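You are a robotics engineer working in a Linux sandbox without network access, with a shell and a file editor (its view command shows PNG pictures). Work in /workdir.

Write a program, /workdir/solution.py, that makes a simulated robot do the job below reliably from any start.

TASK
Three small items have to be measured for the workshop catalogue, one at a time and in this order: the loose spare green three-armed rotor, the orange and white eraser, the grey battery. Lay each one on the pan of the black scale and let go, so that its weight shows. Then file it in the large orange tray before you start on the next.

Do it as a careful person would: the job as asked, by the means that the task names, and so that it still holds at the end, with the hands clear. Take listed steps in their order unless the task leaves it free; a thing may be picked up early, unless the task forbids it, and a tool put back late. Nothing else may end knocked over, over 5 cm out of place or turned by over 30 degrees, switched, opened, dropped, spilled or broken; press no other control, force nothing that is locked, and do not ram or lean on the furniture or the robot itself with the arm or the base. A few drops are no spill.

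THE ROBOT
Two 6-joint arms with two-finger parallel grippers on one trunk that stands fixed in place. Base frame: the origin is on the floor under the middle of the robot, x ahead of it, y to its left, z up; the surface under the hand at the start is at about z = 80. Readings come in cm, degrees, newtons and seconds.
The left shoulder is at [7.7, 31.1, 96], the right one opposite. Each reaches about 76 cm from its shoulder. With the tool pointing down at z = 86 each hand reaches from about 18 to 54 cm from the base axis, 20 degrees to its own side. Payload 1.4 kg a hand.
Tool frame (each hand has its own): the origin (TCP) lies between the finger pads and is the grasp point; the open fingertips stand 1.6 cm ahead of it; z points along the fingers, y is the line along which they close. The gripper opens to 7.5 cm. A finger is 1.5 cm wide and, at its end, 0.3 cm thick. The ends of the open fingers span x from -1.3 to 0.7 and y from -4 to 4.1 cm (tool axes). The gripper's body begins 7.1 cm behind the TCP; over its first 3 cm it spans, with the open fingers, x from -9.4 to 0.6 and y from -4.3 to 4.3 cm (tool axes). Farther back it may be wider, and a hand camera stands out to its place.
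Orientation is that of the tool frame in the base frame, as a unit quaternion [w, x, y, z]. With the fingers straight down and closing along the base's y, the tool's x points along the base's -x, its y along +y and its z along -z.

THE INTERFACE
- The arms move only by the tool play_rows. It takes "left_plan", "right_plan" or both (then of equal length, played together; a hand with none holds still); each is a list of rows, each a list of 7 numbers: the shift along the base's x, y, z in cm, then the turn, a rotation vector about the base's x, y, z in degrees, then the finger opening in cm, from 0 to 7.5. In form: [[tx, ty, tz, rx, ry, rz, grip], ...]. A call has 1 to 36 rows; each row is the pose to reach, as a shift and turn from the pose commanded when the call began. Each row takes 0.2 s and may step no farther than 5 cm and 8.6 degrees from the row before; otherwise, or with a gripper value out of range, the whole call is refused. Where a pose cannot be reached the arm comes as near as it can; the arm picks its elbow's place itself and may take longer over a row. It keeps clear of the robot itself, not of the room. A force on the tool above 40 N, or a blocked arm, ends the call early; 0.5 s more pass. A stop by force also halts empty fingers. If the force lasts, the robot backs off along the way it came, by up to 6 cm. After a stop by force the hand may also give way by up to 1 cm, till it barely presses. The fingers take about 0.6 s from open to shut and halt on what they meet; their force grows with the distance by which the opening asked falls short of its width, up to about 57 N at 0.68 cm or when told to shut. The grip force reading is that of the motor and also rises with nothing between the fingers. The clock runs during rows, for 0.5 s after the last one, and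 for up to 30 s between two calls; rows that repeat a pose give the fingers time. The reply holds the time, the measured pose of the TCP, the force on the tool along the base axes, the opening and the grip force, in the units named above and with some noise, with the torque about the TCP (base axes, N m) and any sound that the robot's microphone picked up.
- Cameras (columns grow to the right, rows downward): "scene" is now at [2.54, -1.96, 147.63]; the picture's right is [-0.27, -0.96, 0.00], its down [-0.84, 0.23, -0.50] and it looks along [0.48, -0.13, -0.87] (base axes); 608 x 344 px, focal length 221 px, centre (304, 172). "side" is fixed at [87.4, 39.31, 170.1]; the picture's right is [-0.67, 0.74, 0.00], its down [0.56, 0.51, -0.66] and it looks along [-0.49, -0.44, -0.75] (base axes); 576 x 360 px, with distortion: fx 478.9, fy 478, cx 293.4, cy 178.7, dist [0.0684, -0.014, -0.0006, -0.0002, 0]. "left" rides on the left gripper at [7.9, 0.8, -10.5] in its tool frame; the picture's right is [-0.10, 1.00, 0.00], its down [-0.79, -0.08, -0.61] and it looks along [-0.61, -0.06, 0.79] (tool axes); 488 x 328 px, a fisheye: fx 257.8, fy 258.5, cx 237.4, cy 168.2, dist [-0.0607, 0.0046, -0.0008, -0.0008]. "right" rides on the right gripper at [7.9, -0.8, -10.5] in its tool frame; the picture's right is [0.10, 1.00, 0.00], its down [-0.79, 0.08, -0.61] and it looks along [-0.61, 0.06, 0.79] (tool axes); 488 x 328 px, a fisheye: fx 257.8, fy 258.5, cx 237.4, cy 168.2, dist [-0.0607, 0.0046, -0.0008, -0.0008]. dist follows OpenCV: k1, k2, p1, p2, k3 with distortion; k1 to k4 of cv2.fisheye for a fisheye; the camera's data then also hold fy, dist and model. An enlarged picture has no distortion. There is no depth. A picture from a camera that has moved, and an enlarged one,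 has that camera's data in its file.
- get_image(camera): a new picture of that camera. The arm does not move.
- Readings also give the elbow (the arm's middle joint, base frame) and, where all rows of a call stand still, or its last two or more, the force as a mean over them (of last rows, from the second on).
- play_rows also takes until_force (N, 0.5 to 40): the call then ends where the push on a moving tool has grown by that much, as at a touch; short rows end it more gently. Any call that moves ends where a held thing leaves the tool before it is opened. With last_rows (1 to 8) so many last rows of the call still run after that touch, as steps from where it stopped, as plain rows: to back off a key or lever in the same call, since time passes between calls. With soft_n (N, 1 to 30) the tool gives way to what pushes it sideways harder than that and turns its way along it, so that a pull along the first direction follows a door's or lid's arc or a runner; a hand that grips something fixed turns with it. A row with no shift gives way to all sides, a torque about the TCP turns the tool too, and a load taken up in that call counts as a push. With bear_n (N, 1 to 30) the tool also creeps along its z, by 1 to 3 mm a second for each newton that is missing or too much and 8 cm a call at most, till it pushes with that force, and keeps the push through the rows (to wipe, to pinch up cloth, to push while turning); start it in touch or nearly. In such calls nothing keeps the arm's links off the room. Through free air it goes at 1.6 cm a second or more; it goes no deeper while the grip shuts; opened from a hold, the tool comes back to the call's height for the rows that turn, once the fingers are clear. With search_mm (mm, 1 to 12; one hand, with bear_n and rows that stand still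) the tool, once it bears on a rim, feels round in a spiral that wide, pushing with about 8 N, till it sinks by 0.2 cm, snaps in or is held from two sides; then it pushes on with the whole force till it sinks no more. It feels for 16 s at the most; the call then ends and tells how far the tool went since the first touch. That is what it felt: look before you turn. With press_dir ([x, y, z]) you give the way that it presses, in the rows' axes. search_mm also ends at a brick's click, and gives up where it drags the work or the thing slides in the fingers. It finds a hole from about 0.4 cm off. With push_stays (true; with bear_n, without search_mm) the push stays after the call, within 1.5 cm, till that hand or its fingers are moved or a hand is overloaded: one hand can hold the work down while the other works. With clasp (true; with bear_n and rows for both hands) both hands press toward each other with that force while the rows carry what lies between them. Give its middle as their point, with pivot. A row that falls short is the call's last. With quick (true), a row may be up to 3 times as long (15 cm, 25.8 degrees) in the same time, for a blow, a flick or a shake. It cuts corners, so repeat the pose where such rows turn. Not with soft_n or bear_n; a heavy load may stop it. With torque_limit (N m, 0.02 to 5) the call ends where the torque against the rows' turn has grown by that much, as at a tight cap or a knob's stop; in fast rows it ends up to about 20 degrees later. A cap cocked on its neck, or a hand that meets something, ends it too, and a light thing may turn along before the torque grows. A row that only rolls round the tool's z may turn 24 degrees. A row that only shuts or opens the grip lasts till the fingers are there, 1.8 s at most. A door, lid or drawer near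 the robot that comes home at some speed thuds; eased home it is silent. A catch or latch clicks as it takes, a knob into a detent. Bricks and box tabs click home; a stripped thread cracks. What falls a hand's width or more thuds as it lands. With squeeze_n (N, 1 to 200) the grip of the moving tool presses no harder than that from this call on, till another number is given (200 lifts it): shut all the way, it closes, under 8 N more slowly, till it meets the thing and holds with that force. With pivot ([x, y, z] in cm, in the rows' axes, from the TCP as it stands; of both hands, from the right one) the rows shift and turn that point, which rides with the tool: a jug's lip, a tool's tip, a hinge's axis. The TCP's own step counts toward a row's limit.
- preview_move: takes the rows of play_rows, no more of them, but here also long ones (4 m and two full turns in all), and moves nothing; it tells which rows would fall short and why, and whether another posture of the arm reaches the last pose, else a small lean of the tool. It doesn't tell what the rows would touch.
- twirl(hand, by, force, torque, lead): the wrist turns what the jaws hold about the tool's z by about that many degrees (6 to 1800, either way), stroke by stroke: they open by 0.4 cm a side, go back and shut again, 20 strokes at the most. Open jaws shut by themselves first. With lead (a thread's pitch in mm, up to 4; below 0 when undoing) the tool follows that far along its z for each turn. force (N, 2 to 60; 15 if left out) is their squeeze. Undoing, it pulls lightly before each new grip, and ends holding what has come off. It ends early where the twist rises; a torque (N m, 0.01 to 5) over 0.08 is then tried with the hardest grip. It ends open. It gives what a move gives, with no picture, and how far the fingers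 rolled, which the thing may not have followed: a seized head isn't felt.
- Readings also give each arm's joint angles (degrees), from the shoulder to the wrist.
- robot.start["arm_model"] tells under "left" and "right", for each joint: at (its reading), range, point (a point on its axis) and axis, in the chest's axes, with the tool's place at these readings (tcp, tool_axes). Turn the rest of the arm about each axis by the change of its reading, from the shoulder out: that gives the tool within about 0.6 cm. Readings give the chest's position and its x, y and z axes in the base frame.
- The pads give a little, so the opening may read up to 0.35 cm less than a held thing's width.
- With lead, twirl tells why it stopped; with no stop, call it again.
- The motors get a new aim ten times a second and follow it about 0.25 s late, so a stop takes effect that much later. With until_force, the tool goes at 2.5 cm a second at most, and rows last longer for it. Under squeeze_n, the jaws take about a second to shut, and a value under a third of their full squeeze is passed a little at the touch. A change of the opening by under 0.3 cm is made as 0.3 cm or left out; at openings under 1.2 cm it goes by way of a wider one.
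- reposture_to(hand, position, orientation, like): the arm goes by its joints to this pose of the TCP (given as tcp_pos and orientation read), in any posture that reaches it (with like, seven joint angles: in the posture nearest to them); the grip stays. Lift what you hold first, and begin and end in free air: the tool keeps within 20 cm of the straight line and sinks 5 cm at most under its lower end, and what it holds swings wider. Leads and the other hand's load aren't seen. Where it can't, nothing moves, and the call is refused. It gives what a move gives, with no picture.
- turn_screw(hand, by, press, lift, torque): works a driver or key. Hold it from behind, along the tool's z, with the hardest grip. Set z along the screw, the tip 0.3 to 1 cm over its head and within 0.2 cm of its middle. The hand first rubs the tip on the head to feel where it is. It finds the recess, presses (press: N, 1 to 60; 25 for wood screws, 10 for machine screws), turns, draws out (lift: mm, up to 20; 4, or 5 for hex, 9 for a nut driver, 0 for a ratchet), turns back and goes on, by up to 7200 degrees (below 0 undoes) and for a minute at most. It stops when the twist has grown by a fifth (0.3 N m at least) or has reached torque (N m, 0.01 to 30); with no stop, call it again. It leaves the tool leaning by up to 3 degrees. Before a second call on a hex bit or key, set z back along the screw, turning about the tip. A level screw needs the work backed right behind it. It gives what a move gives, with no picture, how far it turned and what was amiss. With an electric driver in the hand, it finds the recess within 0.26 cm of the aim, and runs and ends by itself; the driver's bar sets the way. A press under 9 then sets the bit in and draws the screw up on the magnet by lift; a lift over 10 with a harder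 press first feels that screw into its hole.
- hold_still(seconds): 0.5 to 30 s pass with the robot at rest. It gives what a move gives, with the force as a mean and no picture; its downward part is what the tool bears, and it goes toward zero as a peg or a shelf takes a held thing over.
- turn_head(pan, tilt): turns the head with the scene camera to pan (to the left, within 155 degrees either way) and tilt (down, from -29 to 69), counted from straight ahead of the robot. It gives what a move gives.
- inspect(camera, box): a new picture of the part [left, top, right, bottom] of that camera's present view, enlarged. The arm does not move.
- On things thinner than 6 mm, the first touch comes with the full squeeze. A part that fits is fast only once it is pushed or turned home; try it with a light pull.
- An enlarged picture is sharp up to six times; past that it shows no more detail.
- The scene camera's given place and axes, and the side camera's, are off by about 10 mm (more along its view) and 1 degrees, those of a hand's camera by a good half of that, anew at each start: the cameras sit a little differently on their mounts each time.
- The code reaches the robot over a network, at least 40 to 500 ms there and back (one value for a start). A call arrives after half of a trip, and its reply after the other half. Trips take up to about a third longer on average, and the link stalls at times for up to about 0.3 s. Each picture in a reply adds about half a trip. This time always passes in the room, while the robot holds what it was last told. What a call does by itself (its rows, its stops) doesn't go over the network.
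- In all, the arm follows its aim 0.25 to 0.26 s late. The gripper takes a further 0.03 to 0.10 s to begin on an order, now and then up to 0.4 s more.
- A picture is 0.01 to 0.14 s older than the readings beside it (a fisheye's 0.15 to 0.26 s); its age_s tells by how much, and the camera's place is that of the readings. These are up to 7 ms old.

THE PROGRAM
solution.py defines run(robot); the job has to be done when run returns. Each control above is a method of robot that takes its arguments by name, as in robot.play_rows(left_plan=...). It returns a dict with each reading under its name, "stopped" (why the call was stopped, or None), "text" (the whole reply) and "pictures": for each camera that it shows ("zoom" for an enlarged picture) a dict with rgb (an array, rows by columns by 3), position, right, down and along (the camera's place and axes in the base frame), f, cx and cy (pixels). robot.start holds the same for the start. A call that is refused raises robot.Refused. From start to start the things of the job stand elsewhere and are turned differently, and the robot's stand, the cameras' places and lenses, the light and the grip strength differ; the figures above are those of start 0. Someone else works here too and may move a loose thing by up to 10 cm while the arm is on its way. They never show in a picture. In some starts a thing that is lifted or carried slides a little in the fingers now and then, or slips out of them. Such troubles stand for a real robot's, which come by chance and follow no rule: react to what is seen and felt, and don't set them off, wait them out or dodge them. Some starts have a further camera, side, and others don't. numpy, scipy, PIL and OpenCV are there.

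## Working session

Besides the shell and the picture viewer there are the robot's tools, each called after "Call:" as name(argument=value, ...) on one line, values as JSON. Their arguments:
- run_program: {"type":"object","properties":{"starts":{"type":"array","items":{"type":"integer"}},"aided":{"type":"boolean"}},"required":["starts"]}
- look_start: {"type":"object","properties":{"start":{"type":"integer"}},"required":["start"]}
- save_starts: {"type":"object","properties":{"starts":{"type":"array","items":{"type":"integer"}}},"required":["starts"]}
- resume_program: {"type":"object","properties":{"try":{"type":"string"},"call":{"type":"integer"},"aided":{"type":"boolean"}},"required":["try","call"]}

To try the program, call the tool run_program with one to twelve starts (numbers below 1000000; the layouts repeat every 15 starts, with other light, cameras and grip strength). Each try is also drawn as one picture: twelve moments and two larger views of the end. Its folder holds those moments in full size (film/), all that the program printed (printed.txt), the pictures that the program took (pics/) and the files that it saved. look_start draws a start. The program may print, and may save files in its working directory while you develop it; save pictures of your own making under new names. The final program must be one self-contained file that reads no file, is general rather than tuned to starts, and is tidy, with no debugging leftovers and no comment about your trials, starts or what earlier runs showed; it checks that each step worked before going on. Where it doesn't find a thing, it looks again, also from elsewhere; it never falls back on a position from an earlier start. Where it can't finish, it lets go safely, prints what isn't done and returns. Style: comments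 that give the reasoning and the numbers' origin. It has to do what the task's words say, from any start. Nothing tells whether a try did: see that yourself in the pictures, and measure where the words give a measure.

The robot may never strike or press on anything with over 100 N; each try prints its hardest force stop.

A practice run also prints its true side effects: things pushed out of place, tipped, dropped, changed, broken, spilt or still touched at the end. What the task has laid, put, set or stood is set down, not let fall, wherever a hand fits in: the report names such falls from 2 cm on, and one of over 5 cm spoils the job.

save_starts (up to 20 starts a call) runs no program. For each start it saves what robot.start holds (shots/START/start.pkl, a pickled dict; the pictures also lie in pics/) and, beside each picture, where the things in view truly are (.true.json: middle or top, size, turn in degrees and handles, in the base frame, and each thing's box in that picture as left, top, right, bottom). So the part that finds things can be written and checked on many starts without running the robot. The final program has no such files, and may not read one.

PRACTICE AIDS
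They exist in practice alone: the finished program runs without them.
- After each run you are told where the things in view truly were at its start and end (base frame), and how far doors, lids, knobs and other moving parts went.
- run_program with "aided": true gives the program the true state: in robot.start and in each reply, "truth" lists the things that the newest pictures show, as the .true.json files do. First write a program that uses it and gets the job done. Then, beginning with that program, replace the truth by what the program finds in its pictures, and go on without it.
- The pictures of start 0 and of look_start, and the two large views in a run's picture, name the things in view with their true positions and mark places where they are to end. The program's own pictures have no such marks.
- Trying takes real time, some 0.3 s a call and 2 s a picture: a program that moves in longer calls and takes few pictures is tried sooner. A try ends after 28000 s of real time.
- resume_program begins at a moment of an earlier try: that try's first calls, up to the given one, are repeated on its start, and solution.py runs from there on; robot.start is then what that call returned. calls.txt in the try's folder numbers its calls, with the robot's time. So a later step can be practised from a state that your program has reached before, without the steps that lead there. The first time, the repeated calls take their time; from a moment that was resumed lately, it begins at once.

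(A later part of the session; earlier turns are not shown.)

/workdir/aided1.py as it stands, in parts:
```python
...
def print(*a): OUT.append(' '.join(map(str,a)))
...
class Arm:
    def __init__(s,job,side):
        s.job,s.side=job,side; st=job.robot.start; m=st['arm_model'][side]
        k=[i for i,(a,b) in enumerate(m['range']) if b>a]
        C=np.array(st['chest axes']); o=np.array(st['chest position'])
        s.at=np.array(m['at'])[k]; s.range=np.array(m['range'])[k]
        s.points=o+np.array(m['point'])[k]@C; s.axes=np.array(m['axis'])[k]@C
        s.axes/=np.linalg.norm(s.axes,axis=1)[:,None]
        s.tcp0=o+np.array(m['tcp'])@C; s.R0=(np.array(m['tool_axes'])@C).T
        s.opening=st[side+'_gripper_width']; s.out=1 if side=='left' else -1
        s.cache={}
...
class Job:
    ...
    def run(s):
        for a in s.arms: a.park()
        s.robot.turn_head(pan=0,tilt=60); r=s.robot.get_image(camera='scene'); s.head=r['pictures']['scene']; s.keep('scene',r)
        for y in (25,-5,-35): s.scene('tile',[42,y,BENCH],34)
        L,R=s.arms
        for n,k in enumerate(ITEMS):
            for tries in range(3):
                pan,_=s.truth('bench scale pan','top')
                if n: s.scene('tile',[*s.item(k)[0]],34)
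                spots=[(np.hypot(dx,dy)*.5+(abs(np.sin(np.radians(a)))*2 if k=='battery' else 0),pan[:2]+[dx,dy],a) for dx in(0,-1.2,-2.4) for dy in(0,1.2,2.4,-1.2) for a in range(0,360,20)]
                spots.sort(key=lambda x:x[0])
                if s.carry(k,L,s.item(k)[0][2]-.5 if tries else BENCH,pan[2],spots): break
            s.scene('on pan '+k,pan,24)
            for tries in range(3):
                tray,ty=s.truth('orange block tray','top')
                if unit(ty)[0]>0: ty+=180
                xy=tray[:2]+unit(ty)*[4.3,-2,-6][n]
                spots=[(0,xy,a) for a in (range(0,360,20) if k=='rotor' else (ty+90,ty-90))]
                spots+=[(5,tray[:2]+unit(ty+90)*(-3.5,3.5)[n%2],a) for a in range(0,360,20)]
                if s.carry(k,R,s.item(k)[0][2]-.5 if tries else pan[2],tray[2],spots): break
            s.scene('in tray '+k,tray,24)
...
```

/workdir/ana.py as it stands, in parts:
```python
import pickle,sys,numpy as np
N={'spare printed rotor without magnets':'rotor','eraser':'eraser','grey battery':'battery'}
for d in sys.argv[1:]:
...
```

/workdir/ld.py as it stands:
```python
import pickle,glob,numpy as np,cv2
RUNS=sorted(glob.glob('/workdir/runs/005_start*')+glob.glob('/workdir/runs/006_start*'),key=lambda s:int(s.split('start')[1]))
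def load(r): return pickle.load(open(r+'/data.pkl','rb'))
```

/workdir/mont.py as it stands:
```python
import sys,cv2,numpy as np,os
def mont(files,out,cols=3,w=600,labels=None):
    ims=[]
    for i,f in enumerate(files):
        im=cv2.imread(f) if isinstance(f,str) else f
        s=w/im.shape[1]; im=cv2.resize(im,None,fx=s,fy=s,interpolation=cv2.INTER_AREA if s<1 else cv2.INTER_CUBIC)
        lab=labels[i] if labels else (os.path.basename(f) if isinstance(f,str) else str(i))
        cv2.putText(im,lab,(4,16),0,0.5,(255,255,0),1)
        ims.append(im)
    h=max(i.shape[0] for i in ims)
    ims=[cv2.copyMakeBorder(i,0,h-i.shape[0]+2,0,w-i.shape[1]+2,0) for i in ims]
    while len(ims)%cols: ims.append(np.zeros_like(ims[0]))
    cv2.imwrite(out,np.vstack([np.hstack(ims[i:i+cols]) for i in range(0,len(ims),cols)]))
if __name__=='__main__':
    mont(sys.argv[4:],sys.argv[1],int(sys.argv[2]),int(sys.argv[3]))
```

View /workdir/v/t.png

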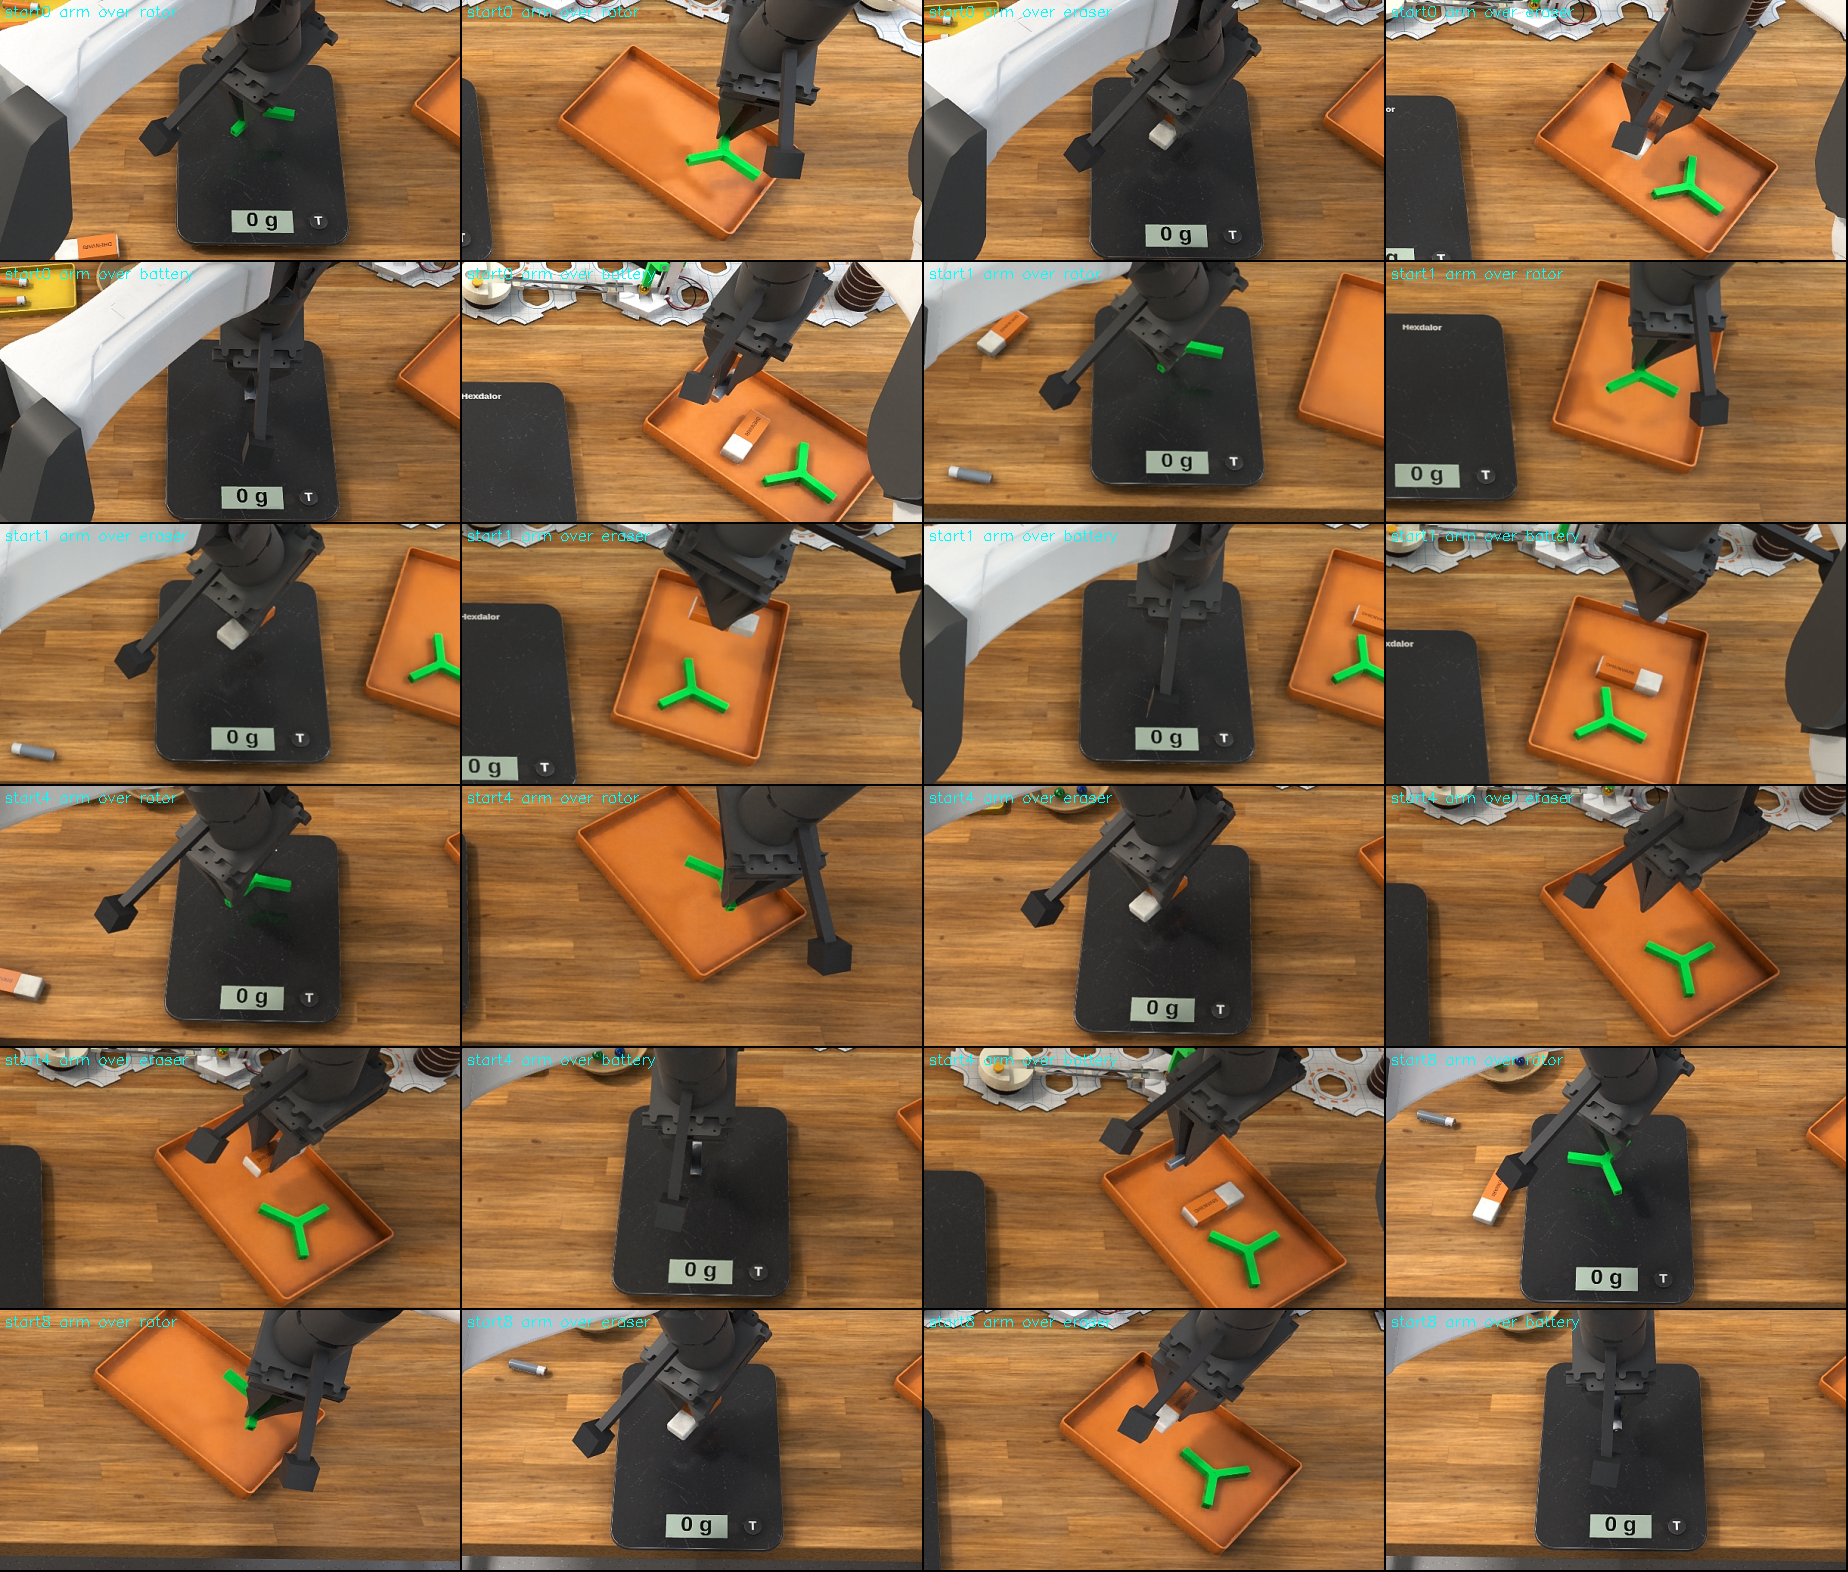

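```bash
cd /workdir && cat > vis.py <<'E'
import cv2, numpy as np
BENCH=80.0
def unit(deg):
    a=np.radians(deg); return np.stack([np.cos(a),np.sin(a)],-1)
def wrap(a,period=360): return (a+period/2)%period-period/2
def placed(points,pose):
    """points (m,2) in the thing's frame; pose (...,3) -> (...,m,2)"""
    pose=np.asarray(pose); u=unit(pose[...,2])[...,None,:]; v=u[...,::-1]*[-1,1]
    return pose[...,None,:2]+points[:,:1]*u+points[:,1:]*v
GREEN,ORANGE,PALE,DARK=range(4)
STEP=np.array([0.4,0.15,0.5,0.4])
class View:
    def __init__(s,pic,shift=(0,0)):
        s.axes=np.array([pic['right'],pic['down'],pic['along']]); s.position=pic['position']+np.array(shift)@s.axes[:2]
        s.f,s.centre=pic['f'],np.array([pic['cx'],pic['cy']])
        r,g,b=np.log(cv2.GaussianBlur(pic['rgb'].astype(np.float32),(0,0),0.7)+10).transpose(2,0,1)
        cues=np.array([g-np.maximum(r,b),r-g,2*b-np.maximum(r,g),-r])/STEP[:,None,None]
        s.cues=np.pad(cues,((0,0),(1,1),(1,1)),constant_values=np.nan)
    def pixels(s,xy,z):
        c=(xy-s.position[:2])@s.axes[:,:2].T+(np.asarray(z)-s.position[2])[...,None]*s.axes[:,2]
        return s.centre+s.f*c[...,:2]/np.maximum(c[...,2:],0.1)
    def sample(s,cue,xy,z):
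        u,v=np.moveaxis(np.clip(s.pixels(xy,z)+1,0,np.array(s.cues.shape[:0:-1])-1).astype(int),-1,0)
        return s.cues[cue,v,u]
def box(length,width,x=0,y=0):
    return np.array([[-1,-1],[1,-1],[1,1],[-1,1],[-1,-1]])*[length/2,width/2]+[x,y]
class Shape:
    def __init__(s,name,lines,period,grid,anchor,ring):
        s.name,s.period,s.grid,s.anchor,s.ring=name,period,grid,np.array([anchor]),ring
        rows=[]
        for corners,cue,low,high in lines:
            for a,b in zip(corners[:-1],corners[1:]):
                a,b=np.array(a),np.array(b); n=(b-a)[::-1]*[1,-1]/np.linalg.norm(b-a)
                rows+=[[*(a+f*(b-a)),*n,cue,low,high] for f in np.linspace(.15,.85,5)]
        rows=np.array(rows); s.points,s.normals,s.cue,s.low,s.high=rows[:,:2],rows[:,2:4],rows[:,4].astype(int),rows[:,5],rows[:,6]
    def edges(s,view,poses,z,gap):
        inner,outer=(placed(s.points+k*gap*s.normals,poses) for k in(-1,1))
        facing=((outer-inner)*(view.position[:2]-inner)).sum(-1)>0
        h=np.reshape(z,(-1,1))+np.where(facing,s.low,s.high)
        step=np.nan_to_num(view.sample(s.cue,inner,h)-view.sample(s.cue,outer,h))
        return np.clip(step,-.5,1).reshape(len(poses),-1,5).mean(-1)
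    def fit(s,view,near,radius,level,slack=0,every=False):
        g=np.arange(-radius,radius+.01,s.grid); seeds=np.stack(np.meshgrid(g,g),-1).reshape(-1,2)+near[:2]
        z=level(seeds)+s.high[0]
        around=view.sample(s.cue[0],seeds[:,None]+s.ring*unit(np.arange(0,360,45)),z[:,None])
        seeds=seeds[(view.sample(s.cue[0],seeds,z)[:,None]-around>.7).sum(1)>=3]
        if not len(seeds): return []
        yaws=np.arange(0,s.period,10.)
        poses=np.concatenate([np.c_[seeds-placed(s.anchor,[0,0,a]),np.full(len(seeds),a)] for a in yaws])
        scores=np.concatenate([s.edges(view,p,level(p[:,:2]),s.grid).mean(1) for p in np.array_split(poses,len(poses)//5000+1)])
        out=[]; rng=np.random.default_rng(0)
        for _ in range(4):
            i=scores.argmax(); pose=np.r_[poses[i],0]; z=level(pose[None,:2])[0]
            scores[np.linalg.norm(poses[:,:2]-pose[:2],axis=1)<2*s.grid+1]=-1
            def lifted(p):
                return np.c_[p[:,:2]+(view.position[:2]-p[:,:2])*p[:,3:]/(view.position[2]-z),p[:,2]],z+p[:,3]
            for k in (1,.8,.6,.45,.3,.2):
                p=pose+rng.normal(size=(300,4))*[s.grid,s.grid,7,slack]*k
                sc=s.edges(view,*lifted(p),s.grid*max(k,.55)).mean(1)
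                pose=p[np.argsort(-sc)[:25]].mean(0)
            e=s.edges(view,*lifted(pose[None]),s.grid*.8)[0]
            out.append((e.mean(),pose,e))
        return sorted(out,key=lambda o:-o[0])
ARM=np.array([[.8,-.35],[3.75,-.35],[3.75,.35],[.8,.35]])
ROTOR=Shape('rotor',[(placed(ARM,[0,0,a]),GREEN,0,.9) for a in(0,120,240)],120,.35,(0,0),2)
W=box(2.2,2.2,2.0)
ERASER=Shape('eraser',[(W[:4],PALE,0,1.2),(W[3:],PALE,1.2,1.2),(W[3:][::-1],ORANGE,1.2,1.2),([(-2.8,-1.1),(.9,-1.1)],ORANGE,0,1.2),([(.9,1.1),(-2.8,1.1)],ORANGE,0,1.2)],360,.45,(2,0),2.2)
BATTERY=Shape('battery',[(box(4.3,1.0),PALE,.4,.8)],180,.4,(0,0),1.3)
SCALE=Shape('scale',[(box(22,17),DARK,0,1.8),(box(2.7,6,-8.3),PALE,1.8,1.8)],360,1.0,(0,0),16)
TRAY=Shape('tray',[(box(20,14),ORANGE,0,1.6)],180,1.0,(0,0),14)
SH=dict(rotor=ROTOR,eraser=ERASER,battery=BATTERY,scale=SCALE,tray=TRAY)
NAMES=dict(rotor='spare printed rotor without magnets',eraser='eraser',battery='grey battery',scale='bench scale pan',tray='orange block tray')
H=dict(rotor=.9,eraser=1.2,battery=1.0)
def truth(x,k):
    for t in x['truth']:
        if t['name']==NAMES[k]:
            if k=='scale': return np.array([t['top'][0]-1.8,t['top'][1],t['yaw']+90]),80.
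            if k=='tray': return np.array([*(t.get('top') or t['centre'])[:2],t['yaw']]),80.
            return np.array([*t['centre'][:2],t['yaw']+(180 if k=='rotor' else 0)]),t['centre'][2]-H[k]/2
def draw(im,view,shape,pose,z,col=(255,0,255)):
    for p in view.pixels(placed(shape.points,pose[:3]),z+shape.high): cv2.circle(im,(int(p[0]*4-2),int(p[1]*4-2)),4,col,-1,cv2.LINE_AA,2)
E
cat > t1.py <<'E'
from ld import *; from vis import *; import time,sys
np.set_printoptions(precision=2,suppress=True,linewidth=160)
for k in SH:
  print(k)
  for r in RUNS:
    d=load(r)
    if not d: continue
    T,z=truth(d[1],k); out=[]; t0=time.time()
    for x in d[1:4]:
        out+=SH[k].fit(View(x['pic']),np.array([45,x is d[1] and 25 or x is d[2] and -5 or -35]),32,lambda p:np.full(len(p),80.))
    good=[o for o in out if np.linalg.norm(o[1][:2]-T[:2])<4]; bad=[o for o in out if np.linalg.norm(o[1][:2]-T[:2])>=4]
    g=max(good,key=lambda o:o[0]) if good else None; b=max(bad,key=lambda o:o[0]) if bad else None
    print(' ',r.split('_')[-1],'%.1fs'%(time.time()-t0),g and ('%.2f'%g[0],g[1][:2]-T[:2],round(wrap(g[1][2]-T[2],SH[k].period))),'| false',b and('%.2f'%b[0],b[1][:2].round(),b[2].min().round(2)))
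E
python3 t1.py | sed 's/array//g; s/np.float64//g'
```

```text
rotor
  start0 0.6s ('1.00', ([-1.68, -2.62]), 0) | false ('0.44', ([52.,  8.]), (-0.03))
  start1 0.6s ('1.00', ([ 2.21, -0.34]), 0) | false ('0.37', ([54., 27.]), (0.02))
  start2 0.6s ('1.00', ([-0.03,  1.39]), 0) | false ('0.56', ([ 63., -31.]), (0.03))
  start3 0.5s ('1.00', ([-0.53, -0.15]), 0) | false ('0.29', ([ 65., -47.]), (-0.09))
  start4 0.5s ('1.00', ([ 1.47, -0.8 ]), -2) | false ('0.35', ([47., 21.]), (-0.01))
  start5 0.4s ('1.00', ([0.48, 0.41]), 0) | false ('0.22', ([64., -3.]), (-0.01))
  start6 0.5s ('1.00', ([ 0.45, -0.65]), 0) | false ('0.44', ([ 65., -28.]), (-0.03))
  start7 0.6s ('1.00', ([0.7 , 0.09]), 0) | false ('0.20', ([ 61., -63.]), (-0.0))
  start8 0.5s ('1.00', ([ 1.97, -0.88]), -1) | false ('0.25', ([65., -4.]), (-0.01))
  start9 0.5s ('1.00', ([-0.4 ,  1.15]), 0) | false ('0.22', ([ 65., -52.]), (-0.14))
  start11 0.5s ('1.00', ([2.27, 2.49]), 0) | false ('0.43', ([40., 29.]), (-0.03))
eraser
  start0 2.1s ('0.90', ([-1.35, -1.79]), -1) | false ('0.73', ([ 61., -66.]), (-0.13))
  start1 1.8s ('0.98', ([ 1.39, -0.51]), 1) | false ('0.70', ([ 64., -67.]), (-0.03))
  start2 2.2s ('1.00', ([-0.8 ,  1.58]), -1) | false ('0.81', ([65., 12.]), (0.7))
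  start3 2.2s ('0.99', ([-1.08,  0.27]), 0) | false ('0.78', ([ 62., -24.]), (0.31))
  start4 2.2s ('0.80', ([ 0.28, -0.37]), 2) | false ('0.82', ([ 63., -33.]), (0.5))
  start5 2.0s ('1.00', ([ 0.8 , -0.39]), 0) | false ('0.76', ([ 64., -31.]), (0.21))
  start6 1.8s ('0.81', ([0.07, 0.32]), 2) | false ('0.82', ([ 59., -51.]), (0.41))
  start7 2.1s ('0.91', ([-0.02,  0.79]), -1) | false ('0.75', ([ 63., -67.]), (0.2))
  start8 1.9s ('0.96', ([ 1.13, -0.42]), 0) | false ('0.78', ([ 65., -13.]), (0.34))
  start9 2.0s ('0.85', ([-0.45,  0.1 ]), -11) | false ('0.82', ([ 64., -50.]), (0.48))
  start11 1.8s ('0.96', ([2.32, 1.29]), 1) | false ('0.80', ([ 62., -30.]), (0.41))
battery
  start0 0.7s ('1.00', ([-1.41, -1.71]), 0) | false ('0.97', ([62., 19.]), (0.9))
  start1 0.6s ('1.00', ([ 0.9 , -0.26]), 1) | false ('0.92', ([57., -7.]), (0.78))
  start2 0.6s ('1.00', ([-0.85,  1.72]), 1) | false ('0.96', ([66., 12.]), (0.85))
  start3 0.6s ('1.00', ([-1.14,  0.09]), 1) | false ('0.94', ([46.,  6.]), (0.81))
  start4 0.6s ('1.00', ([ 0.67, -0.19]), -2) | false ('0.97', ([63., 31.]), (0.9))
  start5 0.6s ('1.00', ([ 0.8 , -0.28]), 0) | false ('0.84', ([ 65., -25.]), (0.47))
  start6 0.6s ('1.00', ([0.52, 0.23]), -1) | false ('0.98', ([46., -6.]), (0.92))
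  start7 0.7s ('1.00', ([-0.22,  0.79]), -1) | false ('1.00', ([56., 19.]), (1.0))
  start8 0.6s ('1.00', ([ 1.26, -0.38]), 1) | false ('0.95', ([60., 27.]), (0.81))
  start9 0.6s ('1.00', ([0.01, 0.67]), -1) | false ('1.00', ([45., 25.]), (1.0))
  start11 0.6s ('1.00', ([2.6 , 1.81]), 1) | false ('0.98', ([63., 30.]), (0.92))
scale
  start0 0.6s ('1.00', ([-1.88, -1.6 ]), -1) | false ('0.48', ([ 43., -14.]), (-0.08))
  start1 0.6s ('0.97', ([ 0.59, -0.63]), -1) | false ('0.53', ([29., -5.]), (-0.04))
  start2 0.5s ('0.87', ([-1.  ,  1.47]), 0) | false ('0.52', ([ 58., -44.]), (-0.05))
  start3 0.5s ('0.85', ([-1.17,  0.56]), 2) | false ('0.50', ([36., 13.]), (0.02))
  start4 0.5s ('0.99', ([-0.24, -1.42]), -3) | false ('0.58', ([23.,  2.]), (0.0))
  start5 0.5s ('0.94', ([ 0.45, -0.43]), 0) | false ('0.51', ([55.,  0.]), (-0.07))
  start6 0.5s ('0.97', ([-0.06, -0.04]), -1) | false ('0.50', ([ 64., -16.]), (-0.18))
  start7 0.6s ('0.99', ([-0.38,  0.32]), -1) | false ('0.56', ([28.,  3.]), (-0.04))
  start8 0.5s ('0.80', ([ 0.88, -0.24]), -1) | false ('0.52', ([43.,  0.]), (-0.05))
  start9 0.5s ('0.99', ([-0.37,  0.18]), -1) | false ('0.56', ([23.,  3.]), (0.0))
  start11 0.5s ('0.97', ([2.09, 0.97]), 0) | false ('0.53', ([45.,  1.]), (0.06))
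tray
  start0 0.2s ('1.00', ([-2.02, -1.33]), -1) | false ('0.65', ([40.,  7.]), (-0.0))
  start1 0.2s ('1.00', ([ 0.53, -1.02]), 0) | false ('0.62', ([42.,  9.]), (0.04))
  start2 0.2s ('0.96', ([-1.19,  2.02]), 0) | false ('0.48', ([ 37., -40.]), (0.04))
  start3 0.2s ('1.00', ([-0.91,  0.66]), 1) | false ('0.63', ([ 36., -30.]), (0.02))
  start4 0.2s ('1.00', ([-0.7 , -2.08]), -2) | false ('0.54', ([ 50., -30.]), (0.02))
  start5 0.2s ('1.00', ([ 0.52, -0.21]), -1) | false ('0.57', ([ 50., -28.]), (0.05))
  start6 0.2s ('0.94', ([-0.14,  0.17]), -1) | false ('0.54', ([ 46., -39.]), (0.09))
  start7 0.2s ('0.89', ([-0.26,  0.28]), 0) | false ('0.63', ([41., 18.]), (0.09))
  start8 0.2s ('1.00', ([ 0.43, -0.4 ]), -1) | false ('0.58', ([38., 15.]), (0.02))
  start9 0.2s ('1.00', ([-0.22,  0.38]), 0) | false ('0.57', ([ 37., -12.]), (-0.09))
  start11 0.2s ('0.93', ([2.27, 0.51]), 1) | false ('0.52', ([ 38., -18.]), (-0.06))
```

```bash
cd /workdir && cat > t2.py <<'E'
from ld import *; from vis import *; import time,sys
from mont import mont
np.set_printoptions(precision=2,suppress=True,linewidth=160)
res=[]
for r in RUNS:
    d=load(r)
    for i,x in enumerate(d):
        tag=x['tag'].split()
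        ks=[]
        if tag[0] in('hover','low','down'): ks=[tag[1]]
        if tag[0] in('on','in'): ks=[tag[2]]
        if i==1: ks=['rotor','eraser','battery']
        for k in ks:
            T,z=truth(x,k); v=View(x['pic']); hand=tag[0] in('hover','low','down')
            z=min((80,80.2,81.8),key=lambda a:abs(a-z)) 
            o=SH[k].fit(v,T,3.5,lambda p:np.full(len(p),z),slack=.5 if hand else 0)
            res.append((r,i,k,x['tag'],T,z,o[0] if o else None))
pickle.dump(res,open('v/res.pkl','wb'))
E
python3 t2.py; cat > t3.py <<'E'
from ld import *; from vis import *
np.set_printoptions(precision=2,suppress=True,linewidth=160)
res=pickle.load(open('v/res.pkl','rb')); D={r:load(r) for r in RUNS}
from collections import defaultdict
S=defaultdict(list)
for r,i,k,tag,T,z,o in res:
    if o is None: print('none',r,tag); continue
    x=D[r][i]; v=View(x['pic']); sc,pose,e=o
    L=np.log(cv2.GaussianBlur(x['pic']['rgb'].astype(np.float32),(0,0),0.7)+10)
    def col(pts,h):
        zz=z+pose[3]; c=pose[:2]+(v.position[:2]-pose[:2])*pose[3]/(v.position[2]-z)
        p=v.pixels(placed(np.array(pts,float),[*c,pose[2]]),np.full(len(pts),zz+h)).astype(int)
        p=np.clip(p,0,np.array(L.shape[1::-1])-1)
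        a,b,c=np.median(L[p[:,1],p[:,0]],0); return [a-b,b-c,np.exp(b)-10]
    t=tag.split(); grp=' '.join([t[0],t[-1] if t[0] in('hover','low','down') else ''])
    if k=='eraser':
        S['white '+grp].append(col([(a,b) for a in(1.5,2,2.5) for b in(-.5,0,.5)],1.2))
        S['sleeve '+grp].append(col([(a,b) for a in(-2,-1,0) for b in(-.7,.7)],1.2))
    if k=='battery': S['body '+grp].append(col([(a,b) for a in(-1,0,1) for b in(-.2,0,.2)],.8))
    if k=='rotor': S['rotor '+grp].append(col([2*unit(a) for a in(0,120,240)],.9))
    S['score '+k+' '+grp].append([sc,e.min(),pose[3]])
    if k=='eraser' and grp in('tile ','hover left','on ','hover right','in '): S['ground '+grp].append(col([(a,b) for a in(-2,-1,0) for b in(-2.2,2.2)],0))
for k in sorted(S): a=np.array(S[k]); print('%-26s'%k,len(a),a.min(0),np.median(a,0),a.max(0))
E
python3 t3.py
```

```text
none /workdir/runs/006_start9 in tray rotor
body down left             10 [-0.1  -0.1  67.95] [-0.05 -0.03 93.27] [ -0.01   0.01 130.81]
body down right            11 [-0.1  -0.09 82.34] [-0.05 -0.03 96.27] [ -0.02   0.02 117.33]
body hover left            10 [ -0.12  -0.11 131.7 ] [ -0.07  -0.05 148.76] [ -0.02  -0.03 188.34]
body hover right           11 [ -0.12  -0.1  131.53] [ -0.08  -0.06 145.54] [ -0.05  -0.03 174.76]
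body in                    10 [ -0.12  -0.09 115.75] [ -0.05  -0.07 141.97] [  0.    -0.   175.59]
body low left              10 [-0.13 -0.1  83.88] [ -0.07  -0.05 121.38] [ -0.01  -0.02 146.93]
body low right             11 [-0.1  -0.1  86.91] [ -0.05  -0.03 104.68] [ -0.03   0.02 158.31]
body on                    10 [ -0.11  -0.08 123.17] [ -0.07  -0.06 150.22] [ -0.02   0.   183.  ]
body tile                  11 [ -0.09  -0.08 110.28] [ -0.05  -0.04 159.67] [  0.03   0.05 189.66]
ground hover left          11 [ 0.11  0.24 94.47] [  0.33   0.49 109.35] [  0.37   0.56 156.23]
ground hover right         11 [-1.31 -0.04 39.1 ] [ 0.   -0.   48.41] [ 0.03  0.33 86.88]
ground in                  10 [ 0.39  0.58 98.17] [  0.52   0.72 125.56] [  0.59   0.85 161.38]
ground on                  11 [-0.59 -0.01 37.81] [ 0.04  0.02 47.04] [ 0.1   0.27 72.75]
ground tile                11 [ 0.25  0.41 95.74] [  0.33   0.51 117.89] [  0.42   0.58 193.23]
rotor down left            12 [-2.99  0.61 57.24] [ -1.76   1.01 134.08] [ -0.09   1.09 232.12]
rotor down right           14 [-2.92  0.68 83.75] [ -1.55   0.99 169.79] [ -0.96   1.06 209.67]
rotor hover left           16 [ -3.22   0.49 226.5 ] [ -1.99   0.94 244.31] [ -0.96   1.06 254.95]
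rotor hover right          16 [ -3.21   0.69 204.8 ] [ -1.53   0.9  233.59] [ -1.25   1.08 254.41]
rotor in                   10 [ -3.2    0.81 199.96] [ -3.08   1.01 232.07] [ -1.48   1.11 254.39]
rotor low left             12 [ -3.1    0.97 101.45] [ -2.56   1.03 194.41] [ -1.     1.08 233.92]
rotor low right            14 [-3.04  0.79 93.37] [ -1.94   1.01 190.83] [ -1.05   1.07 221.92]
rotor on                   11 [ -3.18   0.7  207.07] [ -3.09   1.   244.34] [ -1.23   1.12 254.94]
rotor tile                 11 [ -2.68   0.55 215.26] [ -1.38   0.81 243.31] [ -0.89   1.09 254.08]
score battery down left    10 [ 1.    1.   -0.93] [ 1.    1.   -0.27] [1.   1.   0.53]
score battery down right   11 [ 0.75  0.13 -1.38] [0.92 0.81 0.09] [0.98 0.94 1.38]
score battery hover left   10 [ 1.    1.   -0.61] [ 1.    1.   -0.24] [1.   1.   0.27]
score battery hover right  11 [ 1.    0.99 -1.03] [1.  1.  0.1] [1.   1.   0.83]
score battery in           10 [1. 1. 0.] [1. 1. 0.] [1. 1. 0.]
score battery low left     10 [ 1.    1.   -0.85] [ 1.    1.   -0.32] [1.   1.   0.39]
score battery low right    11 [ 0.88  0.65 -1.21] [1.   1.   0.22] [1.   1.   1.27]
score battery on           10 [1. 1. 0.] [1. 1. 0.] [1. 1. 0.]
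score battery tile         11 [1. 1. 0.] [1. 1. 0.] [1. 1. 0.]
score eraser down left     11 [ 0.86  0.15 -0.47] [ 0.98  0.91 -0.07] [1.   1.   0.87]
score eraser down right    11 [ 0.39  0.09 -0.7 ] [1.   1.   0.31] [1.  1.  0.9]
score eraser hover left    11 [ 0.74 -0.08 -0.76] [0.97 0.77 0.15] [1.   1.   0.75]
score eraser hover right   11 [ 0.96  0.74 -0.31] [1.  1.  0.5] [1.   1.   0.77]
score eraser in            10 [ 0.75 -0.04  0.  ] [0.87 0.18 0.  ] [0.88 0.39 0.  ]
score eraser low left      11 [ 0.8  -0.16 -0.22] [1.   0.98 0.18] [1.   1.   0.65]
score eraser low right     11 [ 0.48  0.15 -0.52] [1.   1.   0.37] [1.   1.   0.85]
score eraser on            11 [0.97 0.77 0.  ] [1. 1. 0.] [1. 1. 0.]
score eraser tile          11 [ 0.79 -0.47  0.  ] [0.94 0.75 0.  ] [1.   0.99 0.  ]
score rotor down left      12 [ 0.56 -0.01 -0.74] [ 0.74  0.14 -0.44] [1.   1.   0.92]
score rotor down right     14 [ 0.58 -0.21 -1.01] [ 0.89  0.36 -0.14] [1.  1.  0.5]
score rotor hover left     16 [ 0.92  0.65 -0.5 ] [1.   1.   0.34] [1.   1.   0.91]
score rotor hover right    16 [ 0.71  0.14 -0.81] [1.   1.   0.44] [1.  1.  0.9]
score rotor in             10 [1. 1. 0.] [1. 1. 0.] [1. 1. 0.]
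score rotor low left       12 [ 0.58 -0.07 -0.59] [0.83 0.26 0.03] [1.   1.   0.83]
score rotor low right      14 [ 0.58 -0.17 -1.16] [0.91 0.51 0.1 ] [1.   1.   0.56]
score rotor on             11 [0.99 0.89 0.  ] [1. 1. 0.] [1. 1. 0.]
score rotor tile           11 [1. 1. 0.] [1. 1. 0.] [1. 1. 0.]
sleeve down left           11 [ 0.27  0.11 66.79] [  0.48   0.38 103.59] [  0.61   0.84 165.38]
sleeve down right          11 [ 0.01 -0.02 54.27] [ 0.5   0.49 88.94] [  0.59   0.81 118.81]
sleeve hover left          11 [ 0.27  0.38 99.65] [  0.5    0.6  137.77] [  0.57   0.85 174.03]
sleeve hover right         11 [  0.48   0.69 112.66] [  0.54   0.83 127.97] [  0.59   0.97 148.22]
sleeve in                  10 [  0.48   0.58 109.04] [  0.53   0.79 128.74] [  0.64   0.94 144.64]
sleeve low left            11 [ 0.24  0.16 88.18] [  0.5    0.5  124.11] [  0.59   0.78 198.81]
sleeve low right           11 [ 0.02  0.02 47.05] [ 0.52  0.6  99.82] [  0.61   0.87 128.  ]
sleeve on                  11 [  0.4    0.67 115.17] [  0.53   0.87 138.39] [  0.63   0.96 167.89]
sleeve tile                11 [  0.28   0.36 134.49] [  0.45   0.63 154.89] [  0.54   0.82 189.56]
white down left            11 [ -0.03  -0.01 126.28] [ -0.     0.04 166.68] [  0.04   0.1  244.21]
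white down right           11 [ -0.05  -0.01 126.06] [ -0.     0.03 213.44] [  0.03   0.1  254.47]
white hover left           11 [ -0.01  -0.   216.88] [  0.     0.03 248.39] [  0.03   0.07 254.85]
white hover right          11 [ -0.03   0.   201.1 ] [  0.01   0.04 236.26] [  0.02   0.08 250.82]
white in                   10 [ -0.03   0.   202.15] [  0.     0.02 241.45] [  0.06   0.11 254.83]
white low left             11 [ -0.01   0.   158.23] [  0.     0.04 228.01] [  0.05   0.11 254.84]
white low right            11 [ -0.03  -0.05 139.33] [  0.     0.04 205.25] [  0.03   0.11 254.19]
white on                   11 [ -0.02  -0.   209.45] [  0.     0.04 247.99] [  0.07   0.11 254.88]
white tile                 11 [ -0.02  -0.   217.06] [  0.     0.02 248.07] [  0.07   0.11 254.83]
```

```bash
cd /workdir && cat > t4.py <<'E'
from ld import *; from vis import *; import time,sys
from mont import mont
ims=[];lab=[]
for k in ('eraser','battery'):
  for r in RUNS:
    d=load(r)
    if not d: continue
    T,z=truth(d[1],k); out=[]
    for x,y in zip(d[1:4],(25,-5,-35)):
        v=View(x['pic']); out+=[(o,x,v) for o in SH[k].fit(v,np.array([45,y]),32,lambda p:np.full(len(p),80.))]
    for isgood in ((True,False) if k=='eraser' else (False,)):
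        c=[o for o in out if (np.linalg.norm(o[0][1][:2]-T[:2])<4)==isgood]
        o,x,v=max(c,key=lambda o:o[0][0]); im=x['pic']['rgb'][...,::-1].copy()
        p=v.pixels(o[1][:2],np.array(80.5)); 
        im=cv2.warpAffine(im,np.array([[3,0,120-3*p[0]],[0,3,120-3*p[1]]]),(240,240),flags=cv2.INTER_CUBIC)
        for q in v.pixels(placed(SH[k].points,o[1][:3]),80+SH[k].high*.6): cv2.circle(im,tuple(((q-.5-p)*3+120).astype(int)),1,(255,0,255),-1)
        ims.append(im); lab.append('%s %s %.2f'%(r.split('start')[-1],'ok' if isgood else 'F',o[0]))
mont(ims,'v/t.png',8,230,lab)
E
python3 t4.py
```

```text
(no output)
```

View /workdir/v/t.png

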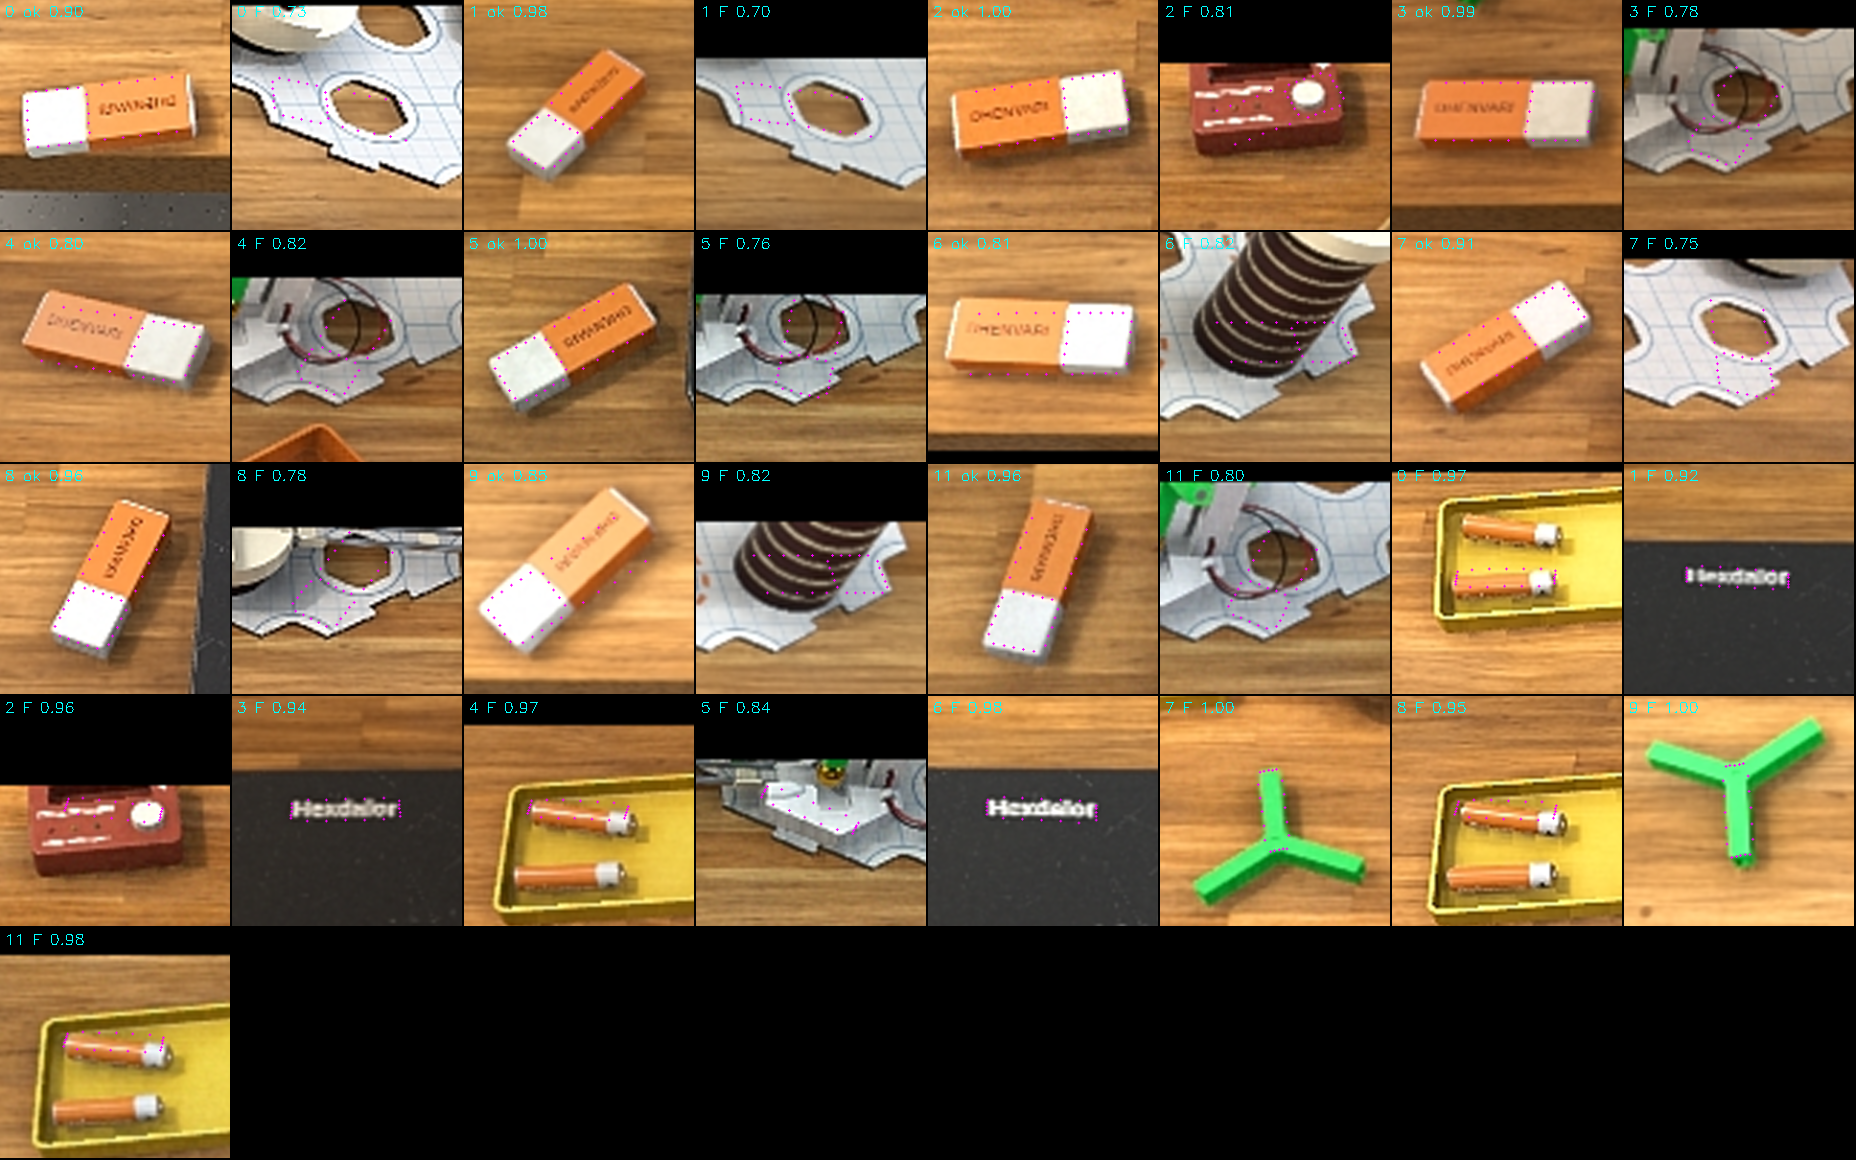

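```bash
cd /workdir && python3 - <<'E'
s=open('vis.py').read()
s=s.replace("""        r,g,b=np.log(cv2.GaussianBlur(pic['rgb'].astype(np.float32),(0,0),0.7)+10).transpose(2,0,1)
        cues=np.array([g-np.maximum(r,b),r-g,2*b-np.maximum(r,g),-r])/STEP[:,None,None]
""","""        rgb=cv2.GaussianBlur(pic['rgb'].astype(np.float32),(0,0),0.7)+10
        r,g,b=rgb.transpose(2,0,1)
        neutral=np.clip((0.6-np.log(rgb.max(2)/rgb.min(2)))/0.35,0,1)
        cues=np.array([np.log(g/np.maximum(r,b))/.4,np.clip((r-g)/(abs(r-b)+30),0,1)/.07,neutral*np.log(b/55)/.5,-np.log(r)/.4])
""")
s=s.replace("""        inner,outer=(placed(s.points+k*gap*s.normals,poses) for k in(-1,1))""","""        inner,outer,far=(placed(s.points+k*gap*s.normals,poses) for k in(-1,1,2))""")
s=s.replace("view.sample(s.cue,inner,h)-view.sample(s.cue,outer,h))","view.sample(s.cue,inner,h)-np.maximum(view.sample(s.cue,outer,h),view.sample(s.cue,far,h)))")
open('vis.py','w').write(s)
E
python3 t1.py | sed 's/array//g; s/np.float64//g' | tail -48; python3 t4.py
```

```text
eraser
  start0 1.4s ('0.93', ([-1.41, -1.78]), 0) | false ('0.73', ([ 62., -66.]), np.float32(0.0))
  start1 0.9s ('1.00', ([ 1.37, -0.53]), -1) | false ('0.72', ([ 64., -67.]), np.float32(0.0))
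  start2 1.6s ('1.00', ([-0.79,  1.59]), 0) | false ('0.78', ([63., -7.]), np.float32(0.11))
  start3 1.1s ('1.00', ([-1.04,  0.28]), 0) | false ('0.77', ([ 58., -59.]), np.float32(0.46))
  start4 1.1s ('0.99', ([ 0.52, -0.39]), -1) | false ('0.76', ([ 58., -68.]), np.float32(0.4))
  start5 1.0s ('1.00', ([ 0.8 , -0.34]), 0) | false ('0.75', ([ 65., -13.]), np.float32(0.24))
  start6 1.2s ('0.79', ([0.3 , 0.23]), 2) | false ('0.78', ([65., -4.]), np.float32(0.16))
  start7 1.0s ('0.93', ([-0.07,  0.72]), 0) | false ('0.76', ([ 64., -60.]), np.float32(0.38))
  start8 1.1s ('0.99', ([ 1.25, -0.42]), -1) | false ('0.80', ([ 59., -66.]), np.float32(0.46))
  start9 1.5s ('0.79', ([-0.13,  0.45]), -1) | false ('0.86', ([30., 26.]), np.float32(0.27))
  start11 1.1s ('1.00', ([2.25, 1.34]), 2) | false ('0.79', ([ 58., -66.]), np.float32(0.32))
battery
  start0 0.5s ('1.00', ([-1.37, -1.65]), 0) | false ('0.75', ([65., -9.]), np.float32(0.32))
  start1 0.4s ('1.00', ([ 0.92, -0.25]), 0) | false ('0.92', ([57., -7.]), np.float32(0.79))
  start2 0.6s ('0.95', ([-0.84,  1.71]), 1) | false ('0.92', ([44., -9.]), np.float32(0.82))
  start3 0.5s ('0.99', ([-1.14,  0.14]), 0) | false ('0.95', ([46.,  6.]), np.float32(0.8))
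  start4 0.5s ('1.00', ([ 0.69, -0.16]), -3) | false ('0.91', ([51.,  3.]), np.float32(0.75))
  start5 0.5s ('1.00', ([ 0.85, -0.28]), 0) | false ('0.81', ([ 64., -25.]), np.float32(0.48))
  start6 0.5s ('1.00', ([0.56, 0.23]), -1) | false ('0.98', ([46., -6.]), np.float32(0.96))
  start7 0.4s ('1.00', ([-0.24,  0.77]), -1) | false ('0.88', ([55.,  2.]), np.float32(0.77))
  start8 0.5s ('1.00', ([ 1.22, -0.43]), 0) | false ('0.78', ([ 64., -25.]), np.float32(0.34))
  start9 0.5s ('1.00', ([-0.  ,  0.62]), -1) | false ('0.97', ([50.,  4.]), np.float32(0.91))
  start11 0.5s ('1.00', ([2.61, 1.81]), 0) | false ('0.92', ([51.,  1.]), np.float32(0.73))
scale
  start0 1.0s ('0.95', ([-1.74, -1.61]), -1) | false ('0.47', ([27., -6.]), np.float32(-0.04))
  start1 1.0s ('1.00', ([ 0.6 , -0.67]), -1) | false ('0.53', ([29., -5.]), np.float32(-0.06))
  start2 0.9s ('0.88', ([-1.23,  1.49]), 0) | false ('0.43', ([ 56., -61.]), np.float32(-0.16))
  start3 0.9s ('0.83', ([-0.96,  0.37]), 0) | false ('0.36', ([ 63., -62.]), np.float32(-0.05))
  start4 0.9s ('0.98', ([-0.24, -1.46]), -3) | false ('0.58', ([23.,  2.]), np.float32(-0.01))
  start5 0.9s ('0.94', ([ 0.4 , -0.56]), -1) | false ('0.37', ([ 67., -48.]), np.float32(-0.03))
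  start6 0.8s ('0.92', ([ 0.02, -0.01]), -1) | false ('0.44', ([ 60., -42.]), np.float32(-0.24))
  start7 1.0s ('0.99', ([-0.37,  0.32]), -1) | false ('0.56', ([28.,  3.]), np.float32(0.0))
  start8 0.9s ('0.81', ([ 0.85, -0.51]), -2) | false ('0.48', ([22., -2.]), np.float32(-0.12))
  start9 0.9s ('0.95', ([-0.28,  0.21]), -1) | false ('0.58', ([23.,  3.]), np.float32(-0.02))
  start11 0.9s ('0.99', ([2.09, 0.99]), 0) | false ('0.58', ([24.,  0.]), np.float32(0.0))
tray
  start0 0.4s ('1.00', ([-1.95, -1.42]), -1) | false ('0.62', ([40.,  7.]), np.float32(-0.0))
  start1 0.4s ('1.00', ([ 0.63, -1.19]), -1) | false ('0.50', ([ 41., -26.]), np.float32(-0.02))
  start2 0.4s ('1.00', ([-1.08,  1.87]), 0) | false ('0.50', ([ 52., -25.]), np.float32(-0.09))
  start3 0.4s ('1.00', ([-0.58,  0.57]), 0) | false ('0.70', ([ 36., -30.]), np.float32(0.04))
  start4 0.4s ('1.00', ([-0.5 , -2.15]), -2) | false ('0.53', ([ 55., -24.]), np.float32(-0.01))
  start5 0.4s ('1.00', ([ 0.59, -0.48]), 0) | false ('0.53', ([ 49., -28.]), np.float32(-0.01))
  start6 0.4s ('1.00', ([ 0.11, -0.51]), 1) | false ('0.60', ([ 46., -40.]), np.float32(0.05))
  start7 0.4s ('1.00', ([-0.09, -0.01]), 0) | false ('0.56', ([41., 18.]), np.float32(-0.03))
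  start8 0.4s ('1.00', ([ 0.54, -0.49]), -1) | false ('0.62', ([35., 19.]), np.float32(0.06))
  start9 0.4s ('1.00', ([-0.28,  0.29]), -1) | false ('0.55', ([36., 19.]), np.float32(0.21))
  start11 0.4s ('1.00', ([2.47, 0.36]), 1) | false ('0.54', ([ 38., -18.]), np.float32(-0.08))
```

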